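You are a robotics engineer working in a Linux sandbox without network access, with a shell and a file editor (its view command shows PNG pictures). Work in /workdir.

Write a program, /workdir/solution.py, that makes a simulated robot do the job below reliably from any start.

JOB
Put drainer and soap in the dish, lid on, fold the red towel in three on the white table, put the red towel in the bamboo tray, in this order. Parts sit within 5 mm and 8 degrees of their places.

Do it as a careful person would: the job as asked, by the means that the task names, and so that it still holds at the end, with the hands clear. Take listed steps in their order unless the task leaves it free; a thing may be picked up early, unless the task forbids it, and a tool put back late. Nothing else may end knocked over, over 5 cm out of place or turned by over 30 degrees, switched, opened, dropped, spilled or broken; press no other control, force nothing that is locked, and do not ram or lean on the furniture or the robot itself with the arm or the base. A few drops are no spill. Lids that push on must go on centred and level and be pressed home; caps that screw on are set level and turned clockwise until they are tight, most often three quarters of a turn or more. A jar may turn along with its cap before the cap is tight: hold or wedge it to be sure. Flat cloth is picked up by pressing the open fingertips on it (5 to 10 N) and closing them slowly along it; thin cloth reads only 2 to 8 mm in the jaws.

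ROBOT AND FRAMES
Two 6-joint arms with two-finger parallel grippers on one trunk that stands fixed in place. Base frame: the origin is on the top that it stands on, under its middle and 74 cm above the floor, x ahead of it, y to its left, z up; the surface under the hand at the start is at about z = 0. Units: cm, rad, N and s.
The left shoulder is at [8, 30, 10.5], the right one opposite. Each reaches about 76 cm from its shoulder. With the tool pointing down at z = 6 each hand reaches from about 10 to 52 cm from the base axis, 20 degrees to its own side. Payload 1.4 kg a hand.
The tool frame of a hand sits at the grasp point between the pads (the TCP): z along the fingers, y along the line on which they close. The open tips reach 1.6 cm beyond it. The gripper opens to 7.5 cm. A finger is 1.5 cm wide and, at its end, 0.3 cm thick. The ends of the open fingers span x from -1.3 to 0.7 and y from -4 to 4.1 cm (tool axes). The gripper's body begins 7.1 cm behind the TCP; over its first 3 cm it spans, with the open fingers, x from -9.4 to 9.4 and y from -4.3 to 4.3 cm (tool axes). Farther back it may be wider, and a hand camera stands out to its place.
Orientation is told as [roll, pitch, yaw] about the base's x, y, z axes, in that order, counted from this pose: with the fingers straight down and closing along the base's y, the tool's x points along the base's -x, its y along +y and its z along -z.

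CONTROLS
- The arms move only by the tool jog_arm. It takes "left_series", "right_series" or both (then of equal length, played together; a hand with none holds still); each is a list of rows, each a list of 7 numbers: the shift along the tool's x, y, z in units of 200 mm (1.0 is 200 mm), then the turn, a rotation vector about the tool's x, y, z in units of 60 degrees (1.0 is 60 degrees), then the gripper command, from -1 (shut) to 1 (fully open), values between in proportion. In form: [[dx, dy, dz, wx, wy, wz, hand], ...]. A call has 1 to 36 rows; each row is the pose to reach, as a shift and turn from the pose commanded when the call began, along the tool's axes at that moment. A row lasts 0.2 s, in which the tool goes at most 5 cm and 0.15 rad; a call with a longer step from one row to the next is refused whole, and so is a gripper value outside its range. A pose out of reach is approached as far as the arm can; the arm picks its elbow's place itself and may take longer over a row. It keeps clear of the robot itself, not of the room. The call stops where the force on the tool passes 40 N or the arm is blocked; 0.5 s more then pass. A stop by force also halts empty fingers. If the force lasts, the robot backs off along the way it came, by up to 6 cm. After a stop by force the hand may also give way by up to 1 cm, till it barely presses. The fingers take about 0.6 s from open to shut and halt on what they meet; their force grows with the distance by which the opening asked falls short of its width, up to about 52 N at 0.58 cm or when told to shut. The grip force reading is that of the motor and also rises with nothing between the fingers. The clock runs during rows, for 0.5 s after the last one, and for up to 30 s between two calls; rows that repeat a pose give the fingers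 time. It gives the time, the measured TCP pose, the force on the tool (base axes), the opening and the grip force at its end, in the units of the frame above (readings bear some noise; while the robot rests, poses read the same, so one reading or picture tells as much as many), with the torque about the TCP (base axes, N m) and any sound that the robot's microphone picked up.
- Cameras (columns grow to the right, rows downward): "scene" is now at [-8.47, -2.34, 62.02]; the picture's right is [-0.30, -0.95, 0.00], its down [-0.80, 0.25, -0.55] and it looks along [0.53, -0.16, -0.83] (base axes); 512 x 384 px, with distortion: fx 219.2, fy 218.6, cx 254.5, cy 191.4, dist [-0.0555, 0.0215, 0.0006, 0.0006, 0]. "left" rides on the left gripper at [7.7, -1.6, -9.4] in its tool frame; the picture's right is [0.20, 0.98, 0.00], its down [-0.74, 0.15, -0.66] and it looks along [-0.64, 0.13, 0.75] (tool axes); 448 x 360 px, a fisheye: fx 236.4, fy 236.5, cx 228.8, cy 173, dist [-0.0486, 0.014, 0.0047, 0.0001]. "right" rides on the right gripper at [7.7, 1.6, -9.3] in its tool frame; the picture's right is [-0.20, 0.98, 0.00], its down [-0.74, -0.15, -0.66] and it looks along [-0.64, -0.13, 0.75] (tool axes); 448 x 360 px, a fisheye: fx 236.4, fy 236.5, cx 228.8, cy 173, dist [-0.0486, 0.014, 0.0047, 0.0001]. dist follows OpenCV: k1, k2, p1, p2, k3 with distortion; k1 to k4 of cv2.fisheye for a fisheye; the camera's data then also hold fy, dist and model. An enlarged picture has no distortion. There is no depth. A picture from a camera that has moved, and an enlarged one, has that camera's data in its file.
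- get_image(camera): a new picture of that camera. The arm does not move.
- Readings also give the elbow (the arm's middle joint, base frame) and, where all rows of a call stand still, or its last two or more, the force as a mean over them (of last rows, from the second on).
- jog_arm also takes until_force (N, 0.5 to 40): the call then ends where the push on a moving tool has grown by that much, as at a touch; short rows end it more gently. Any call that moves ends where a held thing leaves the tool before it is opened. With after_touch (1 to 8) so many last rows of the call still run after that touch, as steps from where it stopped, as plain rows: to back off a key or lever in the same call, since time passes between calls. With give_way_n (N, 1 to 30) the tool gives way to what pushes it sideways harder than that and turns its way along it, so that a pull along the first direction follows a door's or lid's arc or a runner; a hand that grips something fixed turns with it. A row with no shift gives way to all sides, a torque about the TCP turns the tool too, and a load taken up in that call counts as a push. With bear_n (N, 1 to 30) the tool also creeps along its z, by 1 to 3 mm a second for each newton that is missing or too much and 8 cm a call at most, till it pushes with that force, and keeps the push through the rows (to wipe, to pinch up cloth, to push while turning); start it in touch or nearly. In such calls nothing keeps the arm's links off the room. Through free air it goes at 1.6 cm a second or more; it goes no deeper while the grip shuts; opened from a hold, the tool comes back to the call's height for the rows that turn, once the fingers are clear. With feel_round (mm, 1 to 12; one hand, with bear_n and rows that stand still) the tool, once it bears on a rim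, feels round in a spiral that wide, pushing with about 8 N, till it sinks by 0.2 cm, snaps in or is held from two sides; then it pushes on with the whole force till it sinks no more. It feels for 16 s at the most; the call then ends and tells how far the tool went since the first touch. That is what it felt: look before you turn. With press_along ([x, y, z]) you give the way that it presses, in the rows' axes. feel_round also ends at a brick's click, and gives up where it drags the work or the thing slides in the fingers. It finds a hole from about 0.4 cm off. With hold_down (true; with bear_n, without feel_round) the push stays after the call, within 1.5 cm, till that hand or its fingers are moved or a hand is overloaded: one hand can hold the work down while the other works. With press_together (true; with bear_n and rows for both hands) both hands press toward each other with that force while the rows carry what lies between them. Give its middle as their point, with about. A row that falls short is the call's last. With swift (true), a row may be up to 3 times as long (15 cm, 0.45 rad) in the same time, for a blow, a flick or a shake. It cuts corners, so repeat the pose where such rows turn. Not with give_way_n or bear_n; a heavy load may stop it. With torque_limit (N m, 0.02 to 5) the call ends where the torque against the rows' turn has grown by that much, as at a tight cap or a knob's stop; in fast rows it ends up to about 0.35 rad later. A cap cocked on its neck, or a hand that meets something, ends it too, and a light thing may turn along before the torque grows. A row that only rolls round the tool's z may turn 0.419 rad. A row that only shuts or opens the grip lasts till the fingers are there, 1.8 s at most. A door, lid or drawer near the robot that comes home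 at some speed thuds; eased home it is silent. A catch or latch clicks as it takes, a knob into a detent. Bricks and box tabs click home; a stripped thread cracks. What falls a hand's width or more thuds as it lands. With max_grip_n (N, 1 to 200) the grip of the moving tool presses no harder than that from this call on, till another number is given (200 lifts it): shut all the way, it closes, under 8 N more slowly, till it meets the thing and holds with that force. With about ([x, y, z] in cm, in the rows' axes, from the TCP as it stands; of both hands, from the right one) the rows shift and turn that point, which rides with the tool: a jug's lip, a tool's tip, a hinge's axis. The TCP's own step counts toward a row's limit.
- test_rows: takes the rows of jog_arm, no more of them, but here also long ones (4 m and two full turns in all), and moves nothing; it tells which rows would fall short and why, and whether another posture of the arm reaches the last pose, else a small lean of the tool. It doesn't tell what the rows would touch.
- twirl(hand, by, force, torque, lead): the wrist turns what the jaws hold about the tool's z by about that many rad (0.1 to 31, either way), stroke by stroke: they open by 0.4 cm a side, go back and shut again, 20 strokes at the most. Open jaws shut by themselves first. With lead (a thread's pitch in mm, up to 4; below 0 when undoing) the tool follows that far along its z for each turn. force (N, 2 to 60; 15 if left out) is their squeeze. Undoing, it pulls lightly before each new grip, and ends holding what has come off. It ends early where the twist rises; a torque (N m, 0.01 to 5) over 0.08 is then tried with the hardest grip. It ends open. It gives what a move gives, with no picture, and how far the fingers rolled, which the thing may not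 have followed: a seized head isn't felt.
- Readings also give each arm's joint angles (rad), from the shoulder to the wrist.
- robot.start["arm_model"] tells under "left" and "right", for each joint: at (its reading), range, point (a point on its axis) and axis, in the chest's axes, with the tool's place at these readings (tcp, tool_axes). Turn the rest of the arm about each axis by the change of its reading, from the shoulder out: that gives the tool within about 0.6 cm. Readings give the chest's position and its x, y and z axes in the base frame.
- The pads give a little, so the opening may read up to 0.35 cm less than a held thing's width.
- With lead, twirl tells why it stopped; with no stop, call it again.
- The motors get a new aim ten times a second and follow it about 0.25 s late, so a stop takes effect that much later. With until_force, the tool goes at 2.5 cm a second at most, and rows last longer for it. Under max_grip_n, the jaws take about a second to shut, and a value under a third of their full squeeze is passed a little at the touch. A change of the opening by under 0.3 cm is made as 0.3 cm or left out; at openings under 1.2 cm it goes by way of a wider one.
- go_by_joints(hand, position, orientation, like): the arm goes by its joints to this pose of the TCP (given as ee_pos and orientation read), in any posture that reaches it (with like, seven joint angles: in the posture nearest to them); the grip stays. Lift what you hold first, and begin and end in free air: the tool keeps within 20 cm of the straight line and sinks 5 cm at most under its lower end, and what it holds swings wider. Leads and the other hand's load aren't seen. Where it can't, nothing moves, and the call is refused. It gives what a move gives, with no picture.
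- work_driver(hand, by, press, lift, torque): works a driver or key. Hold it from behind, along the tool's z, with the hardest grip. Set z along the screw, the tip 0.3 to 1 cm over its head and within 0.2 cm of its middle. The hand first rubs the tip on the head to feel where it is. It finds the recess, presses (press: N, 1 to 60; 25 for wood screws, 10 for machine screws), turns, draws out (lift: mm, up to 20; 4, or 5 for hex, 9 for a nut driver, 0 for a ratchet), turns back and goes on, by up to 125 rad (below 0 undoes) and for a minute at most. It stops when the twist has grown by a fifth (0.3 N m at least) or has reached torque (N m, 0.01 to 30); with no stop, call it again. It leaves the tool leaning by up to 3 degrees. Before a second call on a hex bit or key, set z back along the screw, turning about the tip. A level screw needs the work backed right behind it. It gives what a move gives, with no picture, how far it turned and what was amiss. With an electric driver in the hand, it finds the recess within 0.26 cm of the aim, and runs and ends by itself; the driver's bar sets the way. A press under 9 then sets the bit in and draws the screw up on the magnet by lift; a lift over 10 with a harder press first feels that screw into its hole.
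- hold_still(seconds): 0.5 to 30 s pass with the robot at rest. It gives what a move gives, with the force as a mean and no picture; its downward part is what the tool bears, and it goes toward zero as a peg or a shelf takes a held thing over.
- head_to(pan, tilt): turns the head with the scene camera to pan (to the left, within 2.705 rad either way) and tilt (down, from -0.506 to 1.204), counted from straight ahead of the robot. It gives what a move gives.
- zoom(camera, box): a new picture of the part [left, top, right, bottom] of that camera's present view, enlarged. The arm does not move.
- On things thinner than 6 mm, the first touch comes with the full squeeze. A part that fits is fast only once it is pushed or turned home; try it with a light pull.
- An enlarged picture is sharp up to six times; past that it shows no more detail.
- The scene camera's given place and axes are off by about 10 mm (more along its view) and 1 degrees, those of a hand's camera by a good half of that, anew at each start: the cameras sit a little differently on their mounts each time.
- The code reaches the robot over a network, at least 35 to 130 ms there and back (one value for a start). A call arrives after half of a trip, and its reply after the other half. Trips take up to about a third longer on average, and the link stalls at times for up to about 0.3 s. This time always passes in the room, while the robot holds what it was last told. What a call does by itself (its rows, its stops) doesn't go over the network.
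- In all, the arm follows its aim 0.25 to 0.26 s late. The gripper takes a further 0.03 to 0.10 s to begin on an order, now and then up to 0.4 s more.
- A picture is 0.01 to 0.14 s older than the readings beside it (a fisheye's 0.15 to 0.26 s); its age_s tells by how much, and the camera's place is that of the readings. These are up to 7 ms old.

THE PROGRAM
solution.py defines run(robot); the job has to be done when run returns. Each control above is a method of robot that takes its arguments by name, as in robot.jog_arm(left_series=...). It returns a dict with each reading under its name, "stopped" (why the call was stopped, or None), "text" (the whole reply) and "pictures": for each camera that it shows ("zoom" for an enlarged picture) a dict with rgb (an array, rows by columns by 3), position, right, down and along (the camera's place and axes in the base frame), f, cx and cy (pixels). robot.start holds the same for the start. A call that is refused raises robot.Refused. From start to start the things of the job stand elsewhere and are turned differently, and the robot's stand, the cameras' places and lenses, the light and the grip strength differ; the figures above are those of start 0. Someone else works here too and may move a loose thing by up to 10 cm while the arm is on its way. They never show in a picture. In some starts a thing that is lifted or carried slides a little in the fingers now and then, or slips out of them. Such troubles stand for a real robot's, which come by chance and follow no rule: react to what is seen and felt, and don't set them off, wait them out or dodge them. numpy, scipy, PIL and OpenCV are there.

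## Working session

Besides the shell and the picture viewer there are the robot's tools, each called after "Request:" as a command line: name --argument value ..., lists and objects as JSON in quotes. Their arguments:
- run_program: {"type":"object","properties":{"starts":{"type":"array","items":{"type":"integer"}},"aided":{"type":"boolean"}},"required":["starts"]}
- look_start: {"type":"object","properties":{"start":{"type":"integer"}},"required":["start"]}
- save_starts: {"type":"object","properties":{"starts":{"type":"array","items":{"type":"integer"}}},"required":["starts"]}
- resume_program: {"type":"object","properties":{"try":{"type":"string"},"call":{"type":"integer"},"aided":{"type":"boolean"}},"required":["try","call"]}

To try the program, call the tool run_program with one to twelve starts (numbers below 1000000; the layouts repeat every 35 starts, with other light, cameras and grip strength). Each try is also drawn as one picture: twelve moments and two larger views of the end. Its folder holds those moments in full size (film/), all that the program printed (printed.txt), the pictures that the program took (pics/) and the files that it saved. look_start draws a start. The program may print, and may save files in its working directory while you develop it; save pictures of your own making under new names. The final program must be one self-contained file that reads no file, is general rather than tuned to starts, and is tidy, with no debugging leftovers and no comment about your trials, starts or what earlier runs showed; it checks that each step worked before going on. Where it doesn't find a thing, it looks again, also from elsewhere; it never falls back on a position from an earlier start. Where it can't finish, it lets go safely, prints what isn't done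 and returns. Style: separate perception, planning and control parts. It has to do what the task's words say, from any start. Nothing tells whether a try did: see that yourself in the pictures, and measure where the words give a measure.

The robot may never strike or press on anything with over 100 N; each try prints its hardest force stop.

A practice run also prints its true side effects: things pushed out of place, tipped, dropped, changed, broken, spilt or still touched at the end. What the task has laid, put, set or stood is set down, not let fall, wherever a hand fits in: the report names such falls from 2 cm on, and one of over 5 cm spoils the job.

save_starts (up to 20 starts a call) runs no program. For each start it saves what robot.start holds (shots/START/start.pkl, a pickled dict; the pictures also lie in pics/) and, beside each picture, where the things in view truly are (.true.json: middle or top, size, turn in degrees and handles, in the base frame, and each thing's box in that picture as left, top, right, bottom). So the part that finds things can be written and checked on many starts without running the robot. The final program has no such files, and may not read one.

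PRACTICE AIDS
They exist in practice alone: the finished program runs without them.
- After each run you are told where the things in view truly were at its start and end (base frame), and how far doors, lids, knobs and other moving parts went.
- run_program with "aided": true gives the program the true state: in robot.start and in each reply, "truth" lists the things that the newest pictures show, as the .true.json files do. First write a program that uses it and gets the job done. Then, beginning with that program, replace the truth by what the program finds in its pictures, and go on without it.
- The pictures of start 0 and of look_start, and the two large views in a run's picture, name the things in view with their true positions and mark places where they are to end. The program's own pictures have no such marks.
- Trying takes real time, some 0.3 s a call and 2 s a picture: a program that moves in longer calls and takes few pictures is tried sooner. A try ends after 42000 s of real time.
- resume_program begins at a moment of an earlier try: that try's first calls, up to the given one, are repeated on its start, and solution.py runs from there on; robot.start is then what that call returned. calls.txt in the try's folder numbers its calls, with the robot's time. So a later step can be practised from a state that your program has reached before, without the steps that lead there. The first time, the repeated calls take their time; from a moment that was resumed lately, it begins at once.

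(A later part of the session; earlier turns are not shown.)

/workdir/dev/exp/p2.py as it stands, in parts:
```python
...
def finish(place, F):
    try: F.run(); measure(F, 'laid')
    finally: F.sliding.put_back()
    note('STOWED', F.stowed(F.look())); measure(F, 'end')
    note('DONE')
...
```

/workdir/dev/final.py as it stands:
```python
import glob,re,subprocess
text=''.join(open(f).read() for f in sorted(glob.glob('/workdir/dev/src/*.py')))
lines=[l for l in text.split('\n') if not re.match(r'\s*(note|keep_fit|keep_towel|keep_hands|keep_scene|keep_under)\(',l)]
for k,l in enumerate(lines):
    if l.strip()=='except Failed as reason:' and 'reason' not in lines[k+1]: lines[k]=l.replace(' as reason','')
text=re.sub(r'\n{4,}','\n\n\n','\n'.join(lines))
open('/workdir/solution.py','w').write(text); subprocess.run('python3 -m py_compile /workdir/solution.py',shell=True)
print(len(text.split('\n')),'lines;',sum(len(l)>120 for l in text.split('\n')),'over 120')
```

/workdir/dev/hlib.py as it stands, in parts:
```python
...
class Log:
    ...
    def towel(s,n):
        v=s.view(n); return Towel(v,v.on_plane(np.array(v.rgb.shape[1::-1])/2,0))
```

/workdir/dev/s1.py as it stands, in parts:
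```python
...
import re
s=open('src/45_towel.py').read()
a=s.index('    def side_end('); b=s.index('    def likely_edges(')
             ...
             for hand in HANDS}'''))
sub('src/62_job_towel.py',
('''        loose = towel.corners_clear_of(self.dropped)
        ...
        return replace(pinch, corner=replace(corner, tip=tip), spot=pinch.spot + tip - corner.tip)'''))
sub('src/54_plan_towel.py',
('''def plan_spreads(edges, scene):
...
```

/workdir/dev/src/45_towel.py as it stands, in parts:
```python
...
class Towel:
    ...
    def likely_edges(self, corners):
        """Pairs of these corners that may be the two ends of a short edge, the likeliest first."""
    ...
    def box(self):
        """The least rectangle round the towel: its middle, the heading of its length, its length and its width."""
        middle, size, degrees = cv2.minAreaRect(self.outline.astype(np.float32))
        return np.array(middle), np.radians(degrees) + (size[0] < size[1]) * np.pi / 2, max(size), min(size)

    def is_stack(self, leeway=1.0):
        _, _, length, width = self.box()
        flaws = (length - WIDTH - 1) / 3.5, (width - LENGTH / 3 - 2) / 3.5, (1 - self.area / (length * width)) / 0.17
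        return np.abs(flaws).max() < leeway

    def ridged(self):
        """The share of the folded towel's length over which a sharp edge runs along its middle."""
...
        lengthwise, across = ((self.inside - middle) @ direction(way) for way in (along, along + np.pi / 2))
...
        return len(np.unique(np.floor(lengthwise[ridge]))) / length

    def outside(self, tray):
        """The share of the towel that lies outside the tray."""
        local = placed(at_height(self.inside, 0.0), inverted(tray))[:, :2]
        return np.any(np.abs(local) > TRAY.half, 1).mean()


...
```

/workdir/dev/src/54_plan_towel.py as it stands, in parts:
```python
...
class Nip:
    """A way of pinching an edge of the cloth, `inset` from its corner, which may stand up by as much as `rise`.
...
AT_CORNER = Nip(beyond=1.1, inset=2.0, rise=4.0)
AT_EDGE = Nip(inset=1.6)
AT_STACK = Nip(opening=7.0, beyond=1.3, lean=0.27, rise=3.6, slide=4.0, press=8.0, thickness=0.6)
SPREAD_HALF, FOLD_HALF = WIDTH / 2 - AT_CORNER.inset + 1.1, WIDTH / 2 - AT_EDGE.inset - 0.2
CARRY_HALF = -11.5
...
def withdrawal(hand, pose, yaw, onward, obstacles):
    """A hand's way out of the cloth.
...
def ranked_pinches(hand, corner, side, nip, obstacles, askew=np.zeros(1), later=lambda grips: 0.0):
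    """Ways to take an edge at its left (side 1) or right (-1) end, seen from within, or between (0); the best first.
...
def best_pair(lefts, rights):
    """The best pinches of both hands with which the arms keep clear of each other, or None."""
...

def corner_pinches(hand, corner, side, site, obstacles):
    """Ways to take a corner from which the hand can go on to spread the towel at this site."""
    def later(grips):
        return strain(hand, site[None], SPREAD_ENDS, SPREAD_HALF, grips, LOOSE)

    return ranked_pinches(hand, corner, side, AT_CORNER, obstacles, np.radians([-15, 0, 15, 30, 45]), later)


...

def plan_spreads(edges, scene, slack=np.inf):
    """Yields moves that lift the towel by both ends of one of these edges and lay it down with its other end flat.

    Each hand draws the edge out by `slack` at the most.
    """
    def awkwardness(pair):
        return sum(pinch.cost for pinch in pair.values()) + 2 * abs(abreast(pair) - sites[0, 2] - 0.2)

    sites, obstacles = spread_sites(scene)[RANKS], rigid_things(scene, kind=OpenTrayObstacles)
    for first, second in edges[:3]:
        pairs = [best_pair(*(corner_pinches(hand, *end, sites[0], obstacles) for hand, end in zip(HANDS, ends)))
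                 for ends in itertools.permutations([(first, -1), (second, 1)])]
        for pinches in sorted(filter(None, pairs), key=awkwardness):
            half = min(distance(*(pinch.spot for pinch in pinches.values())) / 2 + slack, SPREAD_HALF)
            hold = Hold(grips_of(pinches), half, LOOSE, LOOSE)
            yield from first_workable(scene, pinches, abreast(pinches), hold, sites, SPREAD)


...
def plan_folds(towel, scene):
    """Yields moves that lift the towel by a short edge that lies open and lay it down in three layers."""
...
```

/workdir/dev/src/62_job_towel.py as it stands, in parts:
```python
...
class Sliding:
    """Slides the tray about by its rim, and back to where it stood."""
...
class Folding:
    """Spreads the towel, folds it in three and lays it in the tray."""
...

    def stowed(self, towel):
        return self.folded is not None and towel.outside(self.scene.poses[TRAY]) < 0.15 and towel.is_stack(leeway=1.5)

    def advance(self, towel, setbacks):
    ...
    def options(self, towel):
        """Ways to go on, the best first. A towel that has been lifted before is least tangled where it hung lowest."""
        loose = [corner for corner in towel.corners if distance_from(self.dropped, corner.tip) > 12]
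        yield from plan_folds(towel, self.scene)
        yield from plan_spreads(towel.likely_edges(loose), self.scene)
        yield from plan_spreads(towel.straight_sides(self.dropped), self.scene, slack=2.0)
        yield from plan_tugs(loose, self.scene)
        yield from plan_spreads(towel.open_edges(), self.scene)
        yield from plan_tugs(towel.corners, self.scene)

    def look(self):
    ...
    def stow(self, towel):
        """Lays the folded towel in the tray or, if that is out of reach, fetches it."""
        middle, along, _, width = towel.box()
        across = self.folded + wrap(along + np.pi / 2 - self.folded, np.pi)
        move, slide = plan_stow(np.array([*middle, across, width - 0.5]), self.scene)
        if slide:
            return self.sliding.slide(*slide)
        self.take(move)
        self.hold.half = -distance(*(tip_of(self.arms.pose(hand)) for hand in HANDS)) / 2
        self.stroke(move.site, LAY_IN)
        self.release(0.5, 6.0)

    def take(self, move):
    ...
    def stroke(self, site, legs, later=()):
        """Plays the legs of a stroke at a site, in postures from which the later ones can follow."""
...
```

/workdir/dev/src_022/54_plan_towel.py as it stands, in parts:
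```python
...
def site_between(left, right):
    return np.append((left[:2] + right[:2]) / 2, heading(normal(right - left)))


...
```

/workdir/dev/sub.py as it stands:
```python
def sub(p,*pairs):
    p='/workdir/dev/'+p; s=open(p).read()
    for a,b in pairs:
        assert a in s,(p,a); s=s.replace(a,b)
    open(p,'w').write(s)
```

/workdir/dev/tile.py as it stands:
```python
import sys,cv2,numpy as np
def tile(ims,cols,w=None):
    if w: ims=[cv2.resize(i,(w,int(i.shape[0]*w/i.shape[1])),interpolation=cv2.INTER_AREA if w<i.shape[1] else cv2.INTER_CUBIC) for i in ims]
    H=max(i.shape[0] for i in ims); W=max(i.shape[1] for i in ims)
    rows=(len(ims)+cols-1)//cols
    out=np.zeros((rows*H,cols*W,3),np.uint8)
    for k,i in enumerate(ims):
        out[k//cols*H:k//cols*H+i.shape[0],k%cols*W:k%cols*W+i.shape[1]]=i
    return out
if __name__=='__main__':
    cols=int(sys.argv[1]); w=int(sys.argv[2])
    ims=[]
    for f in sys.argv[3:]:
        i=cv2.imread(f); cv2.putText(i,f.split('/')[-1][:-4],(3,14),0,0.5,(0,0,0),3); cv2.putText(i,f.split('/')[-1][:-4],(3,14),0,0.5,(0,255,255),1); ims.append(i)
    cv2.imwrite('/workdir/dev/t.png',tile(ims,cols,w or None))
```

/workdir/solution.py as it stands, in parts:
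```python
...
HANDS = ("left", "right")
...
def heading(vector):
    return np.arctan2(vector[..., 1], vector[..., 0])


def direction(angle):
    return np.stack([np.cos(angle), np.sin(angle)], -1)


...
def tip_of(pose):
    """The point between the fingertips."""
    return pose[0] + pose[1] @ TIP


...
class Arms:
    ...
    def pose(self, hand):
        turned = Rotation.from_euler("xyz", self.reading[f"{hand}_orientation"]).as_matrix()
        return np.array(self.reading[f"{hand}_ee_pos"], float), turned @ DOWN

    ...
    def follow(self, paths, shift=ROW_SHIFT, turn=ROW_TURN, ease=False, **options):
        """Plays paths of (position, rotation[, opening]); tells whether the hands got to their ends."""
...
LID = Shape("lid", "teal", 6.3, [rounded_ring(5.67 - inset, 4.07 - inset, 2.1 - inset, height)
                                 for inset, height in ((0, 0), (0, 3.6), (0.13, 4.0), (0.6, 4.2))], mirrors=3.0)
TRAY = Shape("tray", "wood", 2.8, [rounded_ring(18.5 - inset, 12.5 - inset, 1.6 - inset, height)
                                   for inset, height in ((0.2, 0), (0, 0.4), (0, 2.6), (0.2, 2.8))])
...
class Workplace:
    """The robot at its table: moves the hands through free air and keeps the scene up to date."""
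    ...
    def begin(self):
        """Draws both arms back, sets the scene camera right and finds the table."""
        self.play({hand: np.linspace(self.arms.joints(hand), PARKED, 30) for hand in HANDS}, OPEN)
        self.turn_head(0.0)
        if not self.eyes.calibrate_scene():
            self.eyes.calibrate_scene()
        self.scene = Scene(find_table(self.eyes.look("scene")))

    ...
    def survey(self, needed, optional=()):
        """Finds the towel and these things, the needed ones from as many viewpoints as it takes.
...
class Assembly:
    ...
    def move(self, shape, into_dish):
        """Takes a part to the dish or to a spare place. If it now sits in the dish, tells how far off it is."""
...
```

View /workdir/dev/t.png

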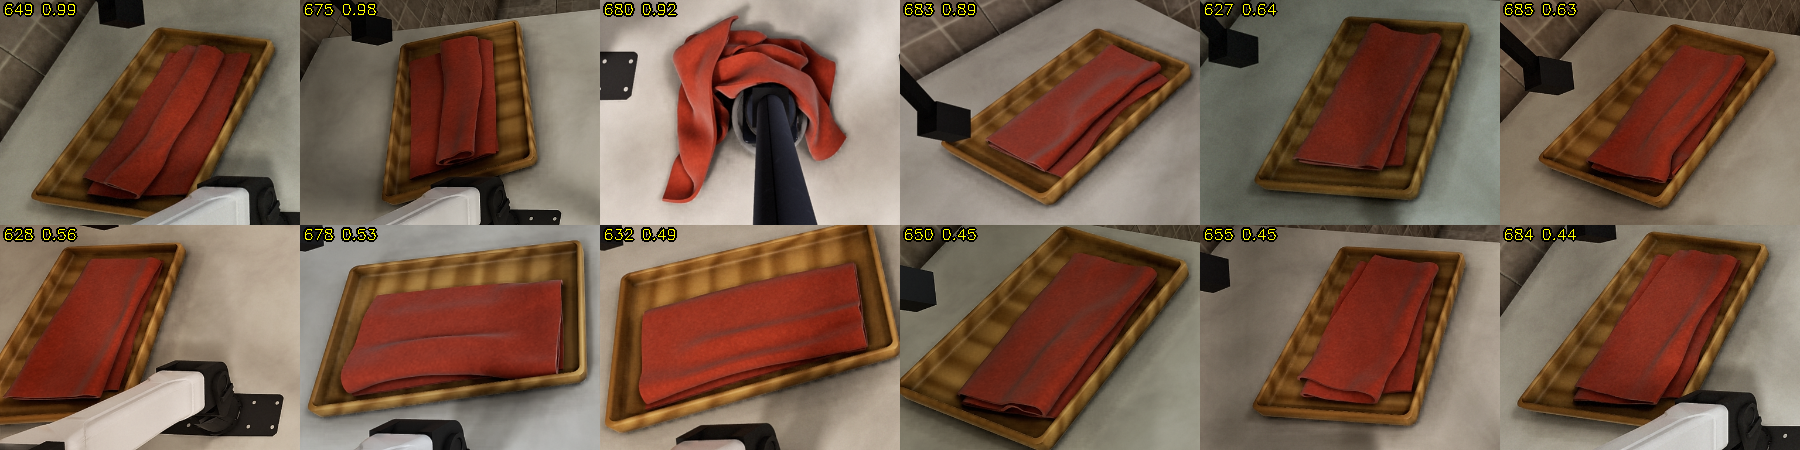

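```bash
cd /workdir/dev; python3 - <<'E'
from sub import sub
sub('src/45_towel.py',('middle, along, length, width = self.box()\n        lengthwise','middle, along, length, _ = self.box()\n        lengthwise'),('(self.creases > 0.8) & (np.abs(across) < width / 2 - 5)','(self.creases > 0.95) & (np.abs(across) < 2.8)'))
E
python3 t141.py 078 091 092 100 103 109 | tr '|' '\n' | awk '{m=0; for(i=2;i<=NF;i++) if($i>m) m=$i; if(m>0.3) print substr($0,1,40)}'
```

```text
 632 0.36 0.26 0.07 0.10 
 649 0.93 0.93 0.93 0.92 0.95 
 650 0.06 0.09 0.36 0.39 
 675 0.96 0.96 0.92 0.90 
 678 0.43 0.40 0.07 0.10 
 680 0.68 0.76 0.76 0.76 0.73 0.76 0.76 
 685 0.34 0.31 0.48 0.42 
```

```bash
cd /workdir/dev; python3 - <<'E'
from sub import sub
sub('src/45_towel.py',('''    def ridged(self):
        """The share of the folded towel's length over which a sharp edge runs along its middle."""
''','''    def turned_back(self):
        """Whether the folded towel's upper layers have flopped back, so that a sharp edge runs along its middle."""
'''),('''        return len(np.unique(np.floor(lengthwise[ridge]))) / length
''','''        return len(np.unique(np.floor(lengthwise[ridge]))) > 0.75 * length

    def corners_toward(self, way):
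        """The corners on the side of the folded towel that lies toward this heading."""
        middle = self.box()[0]
        return [corner for corner in self.corners if (corner.tip - middle) @ direction(way) > 4]
'''))
sub('src/54_plan_towel.py',('''AT_EDGE = Nip(inset=1.6)
''','''AT_EDGE = Nip(inset=1.6)
WITHIN_EDGE = Nip(opening=4.2, beyond=-2.2, lean=0.0, inset=2.5, rise=1.5)
'''),('''def corner_pinches(hand, corner, side, site, obstacles):''','''def corner_pinches(hand, corner, side, site, obstacles, nip=AT_CORNER):'''),
('''ranked_pinches(hand, corner, side, AT_CORNER, obstacles, np''','''ranked_pinches(hand, corner, side, nip, obstacles, np'''),
('''def plan_spreads(edges, scene, slack=np.inf):''','''def plan_spreads(edges, scene, slack=np.inf, nip=AT_CORNER):'''),
('''        pairs = [best_pair(*(corner_pinches(hand, *end, sites[0], obstacles) for hand, end in zip(HANDS, ends)))''','''        pairs = [best_pair(*(corner_pinches(hand, *end, sites[0], obstacles, nip) for hand, end in zip(HANDS, ends)))'''))
sub('src/62_job_towel.py',('''    def stowed(self, towel):
        return self.folded is not None and towel.outside(self.scene.poses[TRAY]) < 0.15 and towel.is_stack(leeway=1.5)
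''','''    def laid_in(self, towel):
        return self.folded is not None and towel.outside(self.scene.poses[TRAY]) < 0.15 and towel.is_stack(leeway=1.5)

    def stowed(self, towel):
        return self.laid_in(towel) and not towel.turned_back()
'''),('''        yield from plan_folds(towel, self.scene)
''','''        if self.laid_in(towel):
            yield from plan_spreads(towel.likely_edges(towel.corners_toward(self.folded)), self.scene, nip=WITHIN_EDGE)
        yield from plan_folds(towel, self.scene)
'''),('''        """Ways to go on, the best first. A towel that has been lifted before is least tangled where it hung lowest."""
''','''        """Ways to go on, the best first.

        A towel that has come apart in the tray is taken out by its lowest layer. One that has been lifted before is
        least tangled where it hung lowest.
        """
'''),('''        self.stroke(move.site, LAY_IN)
''','''        self.stroke(move.site, LAY_IN)
        self.folded = self.yaw
'''))
E
python3 - <<'E'
s=open('/workdir/dev/exp/p2.py').read().split('@guarded')[0]+'''
def keep_scene(*a): pass
@guarded
def run(robot):
    place = Workplace(robot); A = place.arms; A.opening = {h: 0.0 for h in HANDS}
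    tips = {h: tip_of(A.pose(h)) for h in HANDS}; yaw = site_between(tips['left'], tips['right'])[2] + np.pi
    class Free:
        def clearance(s, hand, poses, *a, **k): return np.ones(3)
    A.follow({h: [(*p, 6.0) for p in withdrawal(h, A.aim[h], yaw, 3.0, Free())] for h in HANDS})
    A.unsure |= set(HANDS)
    place.begin()
    for h in HANDS: place.eyes.look(h)
    place.survey((TRAY, LID)); F = Folding(place, Sliding(place)); F.folded = yaw; F.dropped = list(tips.values())
    F.sliding.home = np.array([31.0, 43.9, np.radians(109)])
    finish(place, F)
'''
open('/workdir/dev/exp/e26.py','w').write(s)
E
grep -n "def berth_of" -A8 src/56_plan_tray.py; bash mk.sh e26
```

```text
34:def berth_of(tray):
35-    return np.append(tray[0][:2], yaw_of(tray) + np.pi / 2)
36-
37-
38-def way_to(scene, sites):
39-    """The shift and turn that take the tray to a berth, or to each of an array of them."""
40-    change = sites - berth_of(scene.poses[TRAY])
41-    return at_height(change, wrap(change[..., 2], np.pi))
42-
```

Request:
resume_program --try "109_start675" --call 196 --aided true

```text
start 675: the program ran to its end; ended at 1352 s after 610 calls; force stops 1, the hardest at 40 N; side effects: none; picture: runs/118_start675/film.png
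truly, at the start (base frame, cm): teal soap dish middle [48.6, -33.4, 0.7], turned -10.0 degrees; slatted soap drainer middle [56.7, -14.0, 0.7], turned 60.0 degrees; purple soap bar middle [52.5, 6.5, 1.0], turned -20.0 degrees; teal china lid middle [25.7, -23.4, 3.2], turned -7.0 degrees; red towel middle [33.5, 8.6, 1.9], its own corners [[41.0, 21.0, 0.5], [27.5, 12.1, 0.3], [16.9, -1.7, 2.8], [44.5, 2.0, 0.3]], 28% lying open; white table top [25.1, 8.1, 0.0], turned 100.0 degrees; bamboo tray inside top [31.0, 43.9, 0.6], turned 109.0 degrees; bamboo tray middle [31.0, 43.9, 1.4], turned 109.0 degrees; succulent middle [8.0, -56.8, 5.3], turned 100.0 degrees
truly, at the end (base frame, cm): teal soap dish middle [48.6, -33.4, 0.7], turned -10.0 degrees; teal china lid middle [48.7, -33.5, 3.7], turned -10.0 degrees; red towel middle [31.3, 45.2, 1.4], its own corners [[41.8, 58.4, 1.5], [14.8, 48.9, 1.1], [20.2, 33.1, 2.1], [47.8, 43.5, 1.9]], 37% lying open; white table top [25.1, 8.1, 0.0], turned 100.0 degrees; bamboo tray inside top [31.6, 44.4, 0.6], turned 110.0 degrees
```

```bash
cd /workdir; cp dev/final_109.py solution.py; grep -v "found \|flat \|rim at\| slid \| rim " runs/118_start675/out.txt | cut -c1-170 | head -70
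```

```text
7 276s/23 table [26.33,8.2,0.0] 100.00 [0.61,0.1,0.09,0.01,0.0,-0.01]
38 307s/78 towel [[31.98,33.89],1.62,32.04,17.19] 503.94 2 True
38 307s/78 T look [[39.7,17.7,1.5],[39.3,47.1,0.9],[22.2,45.9,0.9],[24.8,17.4,0.9]] 0.35 4.70
38 307s/79 spread site [42.0,-6.0,0.52] 0.31
38 307s/81 pinch left [27.71,44.45] 0.00 0.49
39 314s/91 pinch right [29.64,20.56] 0.50 1.10
42 319s/101 aimed left [-2.2,2.3] 0.51
43 319s/102 aimed right [-0.99,-0.49] 0.95
45 323s/138 pressed {left:[[0.09,0.08,0.99],[-2.70,-2.10,19.80]],right:[[0.59,0.7,1.56],[0.90,2.90,14.70]]}
47 327s/175 ! jog_arm stopped in row 5 (right hand): the held thing left the tool; the commanded pose is now the measured one 
47 327s/175 lifted {left:0.38,right:0.00}
51 328s/183 aimed right [-0.4,0.36] 0.95
53 332s/208 pressed {right:[[0.42,0.92,1.22],[-0.10,0.70,15.00]]}
55 336s/236 ! jog_arm stopped in row 6 (right hand): the held thing left the tool; the commanded pose is now the measured one 
55 336s/236 lifted {right:0.00}
58 337s/247 aimed right [-0.54,0.28] 0.84
60 342s/276 pressed {right:[[0.65,0.78,1.27],[1.00,2.60,15.10]]}
62 349s/338 ! jog_arm stopped in row 6 (right hand): the held thing left the tool; the commanded pose is now the measured one 
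62 349s/338 lifted {right:0.08}
63 349s/339 failed the fingers get no hold of the towel
73 359s/373 towel [[31.72,34.78],1.59,32.29,16.99] 482.31 0 True
73 359s/373 T look [[38.3,18.2,1.5],[38.4,47.7,0.9],[22.0,46.1,0.9],[23.5,19.3,0.9]] 0.32 4.20
73 359s/374 spread site [42.0,-6.0,0.52] 0.31
73 359s/375 spread site [42.0,-6.0,0.52] 0.31
73 359s/378 pinch left [37.26,48.84] 0.41 24.92
74 369s/389 pinch right [38.2,21.07] 0.61 2.45
77 374s/397 aimed left [0.19,-2.67] 0.69
78 374s/398 aimed right [0.17,-0.13] 0.92
80 379s/420 pressed {left:[[-0.08,0.27,1.26],[-3.00,-2.10,17.00]],right:[[0.0,0.49,1.29],[-1.80,-2.80,9.40]]}
82 382s/445 lifted {left:0.00,right:0.34}
86 383s/456 aimed left [1.77,-3.61] 0.46
88 387s/480 pressed {left:[[0.1,0.22,1.32],[-0.40,-1.30,17.80]]}
90 390s/499 lifted {left:0.46}
104 416s/609 towel [[19.47,-8.52],1.72,34.21,19.73] 463.12 0 False
104 416s/609 T look [[31.3,-23.7,0.3],[22.0,0.3,0.4],[18.9,-3.5,1.0],[21.4,0.4,0.5]] 0.34 5.90
104 416s/610 spread site [46.0,0.0,0.0] 0.13
104 416s/610 slide left [0.1,-12.05,3.15] 0.00 [33.81,32.19,3.17] [33.81,42.19,3.17]
124 439s/650 towel [[19.47,-8.52],1.72,34.21,19.72] 462.88 0 False
124 439s/650 T look [[31.3,-23.7,0.3],[22.0,0.3,0.4],[18.9,-3.5,1.0],[21.4,0.4,0.5]] 0.34 5.90
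124 439s/651 spread site [46.0,0.0,0.0] 0.13
124 439s/652 spread site [46.0,0.0,0.0] 0.13
124 439s/653 spread site [46.0,0.0,0.0] 0.13
124 439s/653 spread site [46.0,0.0,0.0] 0.13
124 439s/655 pinch right [10.86,3.02] 0.22 0.42
127 448s/666 aimed right [-1.54,-3.23] 0.58
129 452s/683 pressed {right:[[0.05,0.09,1.36],[1.30,0.10,18.60]]}
131 455s/704 lifted {right:0.68}
144 478s/818 towel [[25.66,5.93],0.44,26.67,18.53] 331.84 0 False
144 478s/818 T look [[35.1,0.1,0.3],[19.0,6.0,0.3],[12.7,5.8,0.3],[23.1,5.7,0.5]] 0.24 7.70
144 478s/819 spread site [46.0,0.0,0.0] 0.13
144 478s/820 spread site [46.0,0.0,0.0] 0.13
144 478s/821 spread site [46.0,0.0,0.0] 0.13
144 478s/822 spread site [46.0,0.0,0.0] 0.13
144 478s/823 pinch left [36.64,2.56] 0.09 0.05
147 487s/835 aimed left [-0.87,-0.57] 0.95
149 490s/846 pressed {left:[[0.15,0.32,0.45],[-4.00,4.20,9.60]]}
151 493s/859 lifted {left:0.38}
163 515s/944 towel [[33.58,-1.46],0.12,43.46,20.00] 534.09 0 False
163 515s/944 T look [[11.4,-0.3,2.4],[29.6,-4.4,0.3],[47.7,5.5,0.3],[51.1,-9.6,0.7]] 0.39 4.20
163 515s/944 spread site [46.0,0.0,0.0] 0.13
163 515s/945 spread site [46.0,0.0,0.0] 0.13
163 515s/948 pinch left [27.15,-10.12] 0.31 0.41
164 523s/955 pinch right [50.92,-7.08] 0.13 0.89
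164 523s/955 failed the right arm finds no free way
170 528s/962 towel [[33.57,-1.47],0.12,43.45,20.01] 534.09 0 False
170 528s/962 T look [[11.4,-0.3,2.4],[29.6,-4.4,0.3],[47.7,5.5,0.3],[51.1,-9.6,0.7]] 0.39 4.20
170 528s/963 spread site [46.0,0.0,0.0] 0.13
170 528s/964 spread site [46.0,0.0,0.0] 0.13
170 528s/966 pinch left [27.16,-10.12] 0.31 0.41
171 536s/973 pinch right [50.98,-7.08] 0.13 0.89
```

```bash
cd /workdir/dev; grep -n "failed\|STOWED\| ! \| M " ../runs/118_start675/out.txt | cut -c1-170 | tail -22; python3 final.py && python3 unused.py; cp ../solution.py final_119.py; rm -rf src_119; cp -r src src_119; diff final_109.py final_119.py; awk 'length>120' final_119.py | head; python3 tile.py 7 256 ../runs/118_start675/*towel.jpg
```

```text
20:47 327s/175 ! jog_arm stopped in row 5 (right hand): the held thing left the tool; the commanded pose is now the measured one 
25:55 336s/236 ! jog_arm stopped in row 6 (right hand): the held thing left the tool; the commanded pose is now the measured one 
30:62 349s/338 ! jog_arm stopped in row 6 (right hand): the held thing left the tool; the commanded pose is now the measured one 
32:63 349s/339 failed the fingers get no hold of the towel
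94:164 523s/955 failed the right arm finds no free way
103:171 536s/973 failed the right arm finds no free way
169:267 739s/1779 ! jog_arm  [left hand out of reach, approached as far as the arm can: row 1 (row 1: the arm would meet the other arm; short by 0.8 cm and 0.017 rad)]
222:348 884s/2367 ! jog_arm stopped in row 12 (left hand): the force on the tool passed its limit at 40 N (the readings are from after the 
223:348 884s/2367 failed the towel has slipped or caught
254:397 980s/2701 ! jog_arm stopped in row 16 (right hand): the held thing left the tool; the commanded pose is now the measured one 
255:397 980s/2701 failed the towel has slipped or caught
366:586 1328s/3933 M laid [[9.9,-14.3,1.5],[9.8,14.4,1.1]] [[-6.3,-14.9,1.8],[-6.9,14.6,2.2]] len 28.7 29.5 0.36 3.30
380:609 1352s/3993 STOWED True
381:610 1352s/3993 M end [[9.7,-14.4,1.5],[10.0,14.2,1.1]] [[-6.4,-14.9,1.9],[-6.7,14.6,2.1]] len 28.6 29.5 0.37 3.30
2980 lines; 0 over 120
UNDEFINED follow 370 ROW_TURN
UNDEFINED follow 370 ROW_SHIFT
[]
[(1560, 'def footprint(shape, pose, margin=0.3):'), (1596, 'feet = footprint(shape, (places, rots))'), (1670, 'return Obstacles(scene, without=(shape,)).gap(*footprint(shape, (at_height(position, -20.0) + shifts, rot), 0.'), (2979, 'print("Not done: " + "; ".join(undone) + "." if undone else "The job is done.")')]
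1321a1322,1333
>     def turned_back(self):
>         """Whether the folded towel's upper layers have flopped back, so that a sharp edge runs along its middle."""
>         middle, along, length, _ = self.box()
>         lengthwise, across = ((self.inside - middle) @ direction(way) for way in (along, along + np.pi / 2))
>         ridge = (self.creases > 0.95) & (np.abs(across) < 2.8)
>         return len(np.unique(np.floor(lengthwise[ridge]))) > 0.75 * length
> 
>     def corners_toward(self, way):
>         """The corners on the side of the folded towel that lies toward this heading."""
>         middle = self.box()[0]
>         return [corner for corner in self.corners if (corner.tip - middle) @ direction(way) > 4]
> 
1732a1745
> WITHIN_EDGE = Nip(opening=4.2, beyond=-2.2, lean=0.0, inset=2.5, rise=1.5)
1743c1756
< LAY_IN = [[(3, 20)], [(-7.5, 15.5)], [(-5.2, 12), (-1.8, 9.2), (2.5, 7)]]
---
> LAY_IN = [[(3, 20)], [(-7.5, 15.5)], [(-5.2, 12), (-1.8, 8.9), (2.6, 6.2)]]
1906c1919
<     """Sites for spreading the towel with its far edge there, the best first."""
---
>     """Sites for spreading the towel with its far edge there and its near one clear of the pole, the best first."""
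1907a1921,1922
>     held_edge = at_site(SITES[:, None], *every((-26, -20, -14), np.linspace(-SPREAD_HALF, SPREAD_HALF, 5)).T)
>     cost += hinge(FOOT_RADIUS + 6 - distance(held_edge, (0, 0)).min(-1))
2035c2050
< def corner_pinches(hand, corner, side, site, obstacles):
---
> def corner_pinches(hand, corner, side, site, obstacles, nip=AT_CORNER):
2040c2055
<     return ranked_pinches(hand, corner, side, AT_CORNER, obstacles, np.radians([-15, 0, 15, 30, 45]), later)
---
>     return ranked_pinches(hand, corner, side, nip, obstacles, np.radians([-15, 0, 15, 30, 45]), later)
2047c2062
< def plan_spreads(edges, scene, slack=np.inf):
---
> def plan_spreads(edges, scene, slack=np.inf, nip=AT_CORNER):
2057c2072
<         pairs = [best_pair(*(corner_pinches(hand, *end, sites[0], obstacles) for hand, end in zip(HANDS, ends)))
---
>         pairs = [best_pair(*(corner_pinches(hand, *end, sites[0], obstacles, nip) for hand, end in zip(HANDS, ends)))
2657c2672,2673
<         self.dropped = []  # where they last let go of it
---
>         self.hung = False  # whether it has hung from them since they took it
>         self.dropped = []  # where they last let go of it after it had hung
2678c2694
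<     def stowed(self, towel):
---
>     def laid_in(self, towel):
2680a2697,2699
>     def stowed(self, towel):
>         return self.laid_in(towel) and not towel.turned_back()
> 
2695c2714,2718
<         """Ways to go on, the best first. A towel that has been lifted before is least tangled where it hung lowest."""
---
>         """Ways to go on, the best first.
> 
>         A towel that has come apart in the tray is taken out by its lowest layer. One that has been lifted before is
>         least tangled where it hung lowest.
>         """
2696a2720,2721
>         if self.laid_in(towel):
>             yield from plan_spreads(towel.likely_edges(towel.corners_toward(self.folded)), self.scene, nip=WITHIN_EDGE)
2756a2782
>         self.folded = self.yaw
2764c2790
<         self.hold, self.yaw, hands = move.hold, move.yaw, list(pinches)
---
>         self.hold, self.yaw, self.hung, hands = move.hold, move.yaw, False, list(pinches)
2863a2890
>             self.hung = True
2868c2895,2896
<         if any(self.arms.opening[hand] == 0 and self.arms.width(hand) > AT_EDGE.thickness for hand in hands):
---
>         holding = any(self.arms.opening[hand] == 0 and self.arms.width(hand) > AT_EDGE.thickness for hand in hands)
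>         if holding and self.hung:
2887c2915
<                 self.yaw = site[2]
---
>                 self.yaw, self.hung = site[2], True
```

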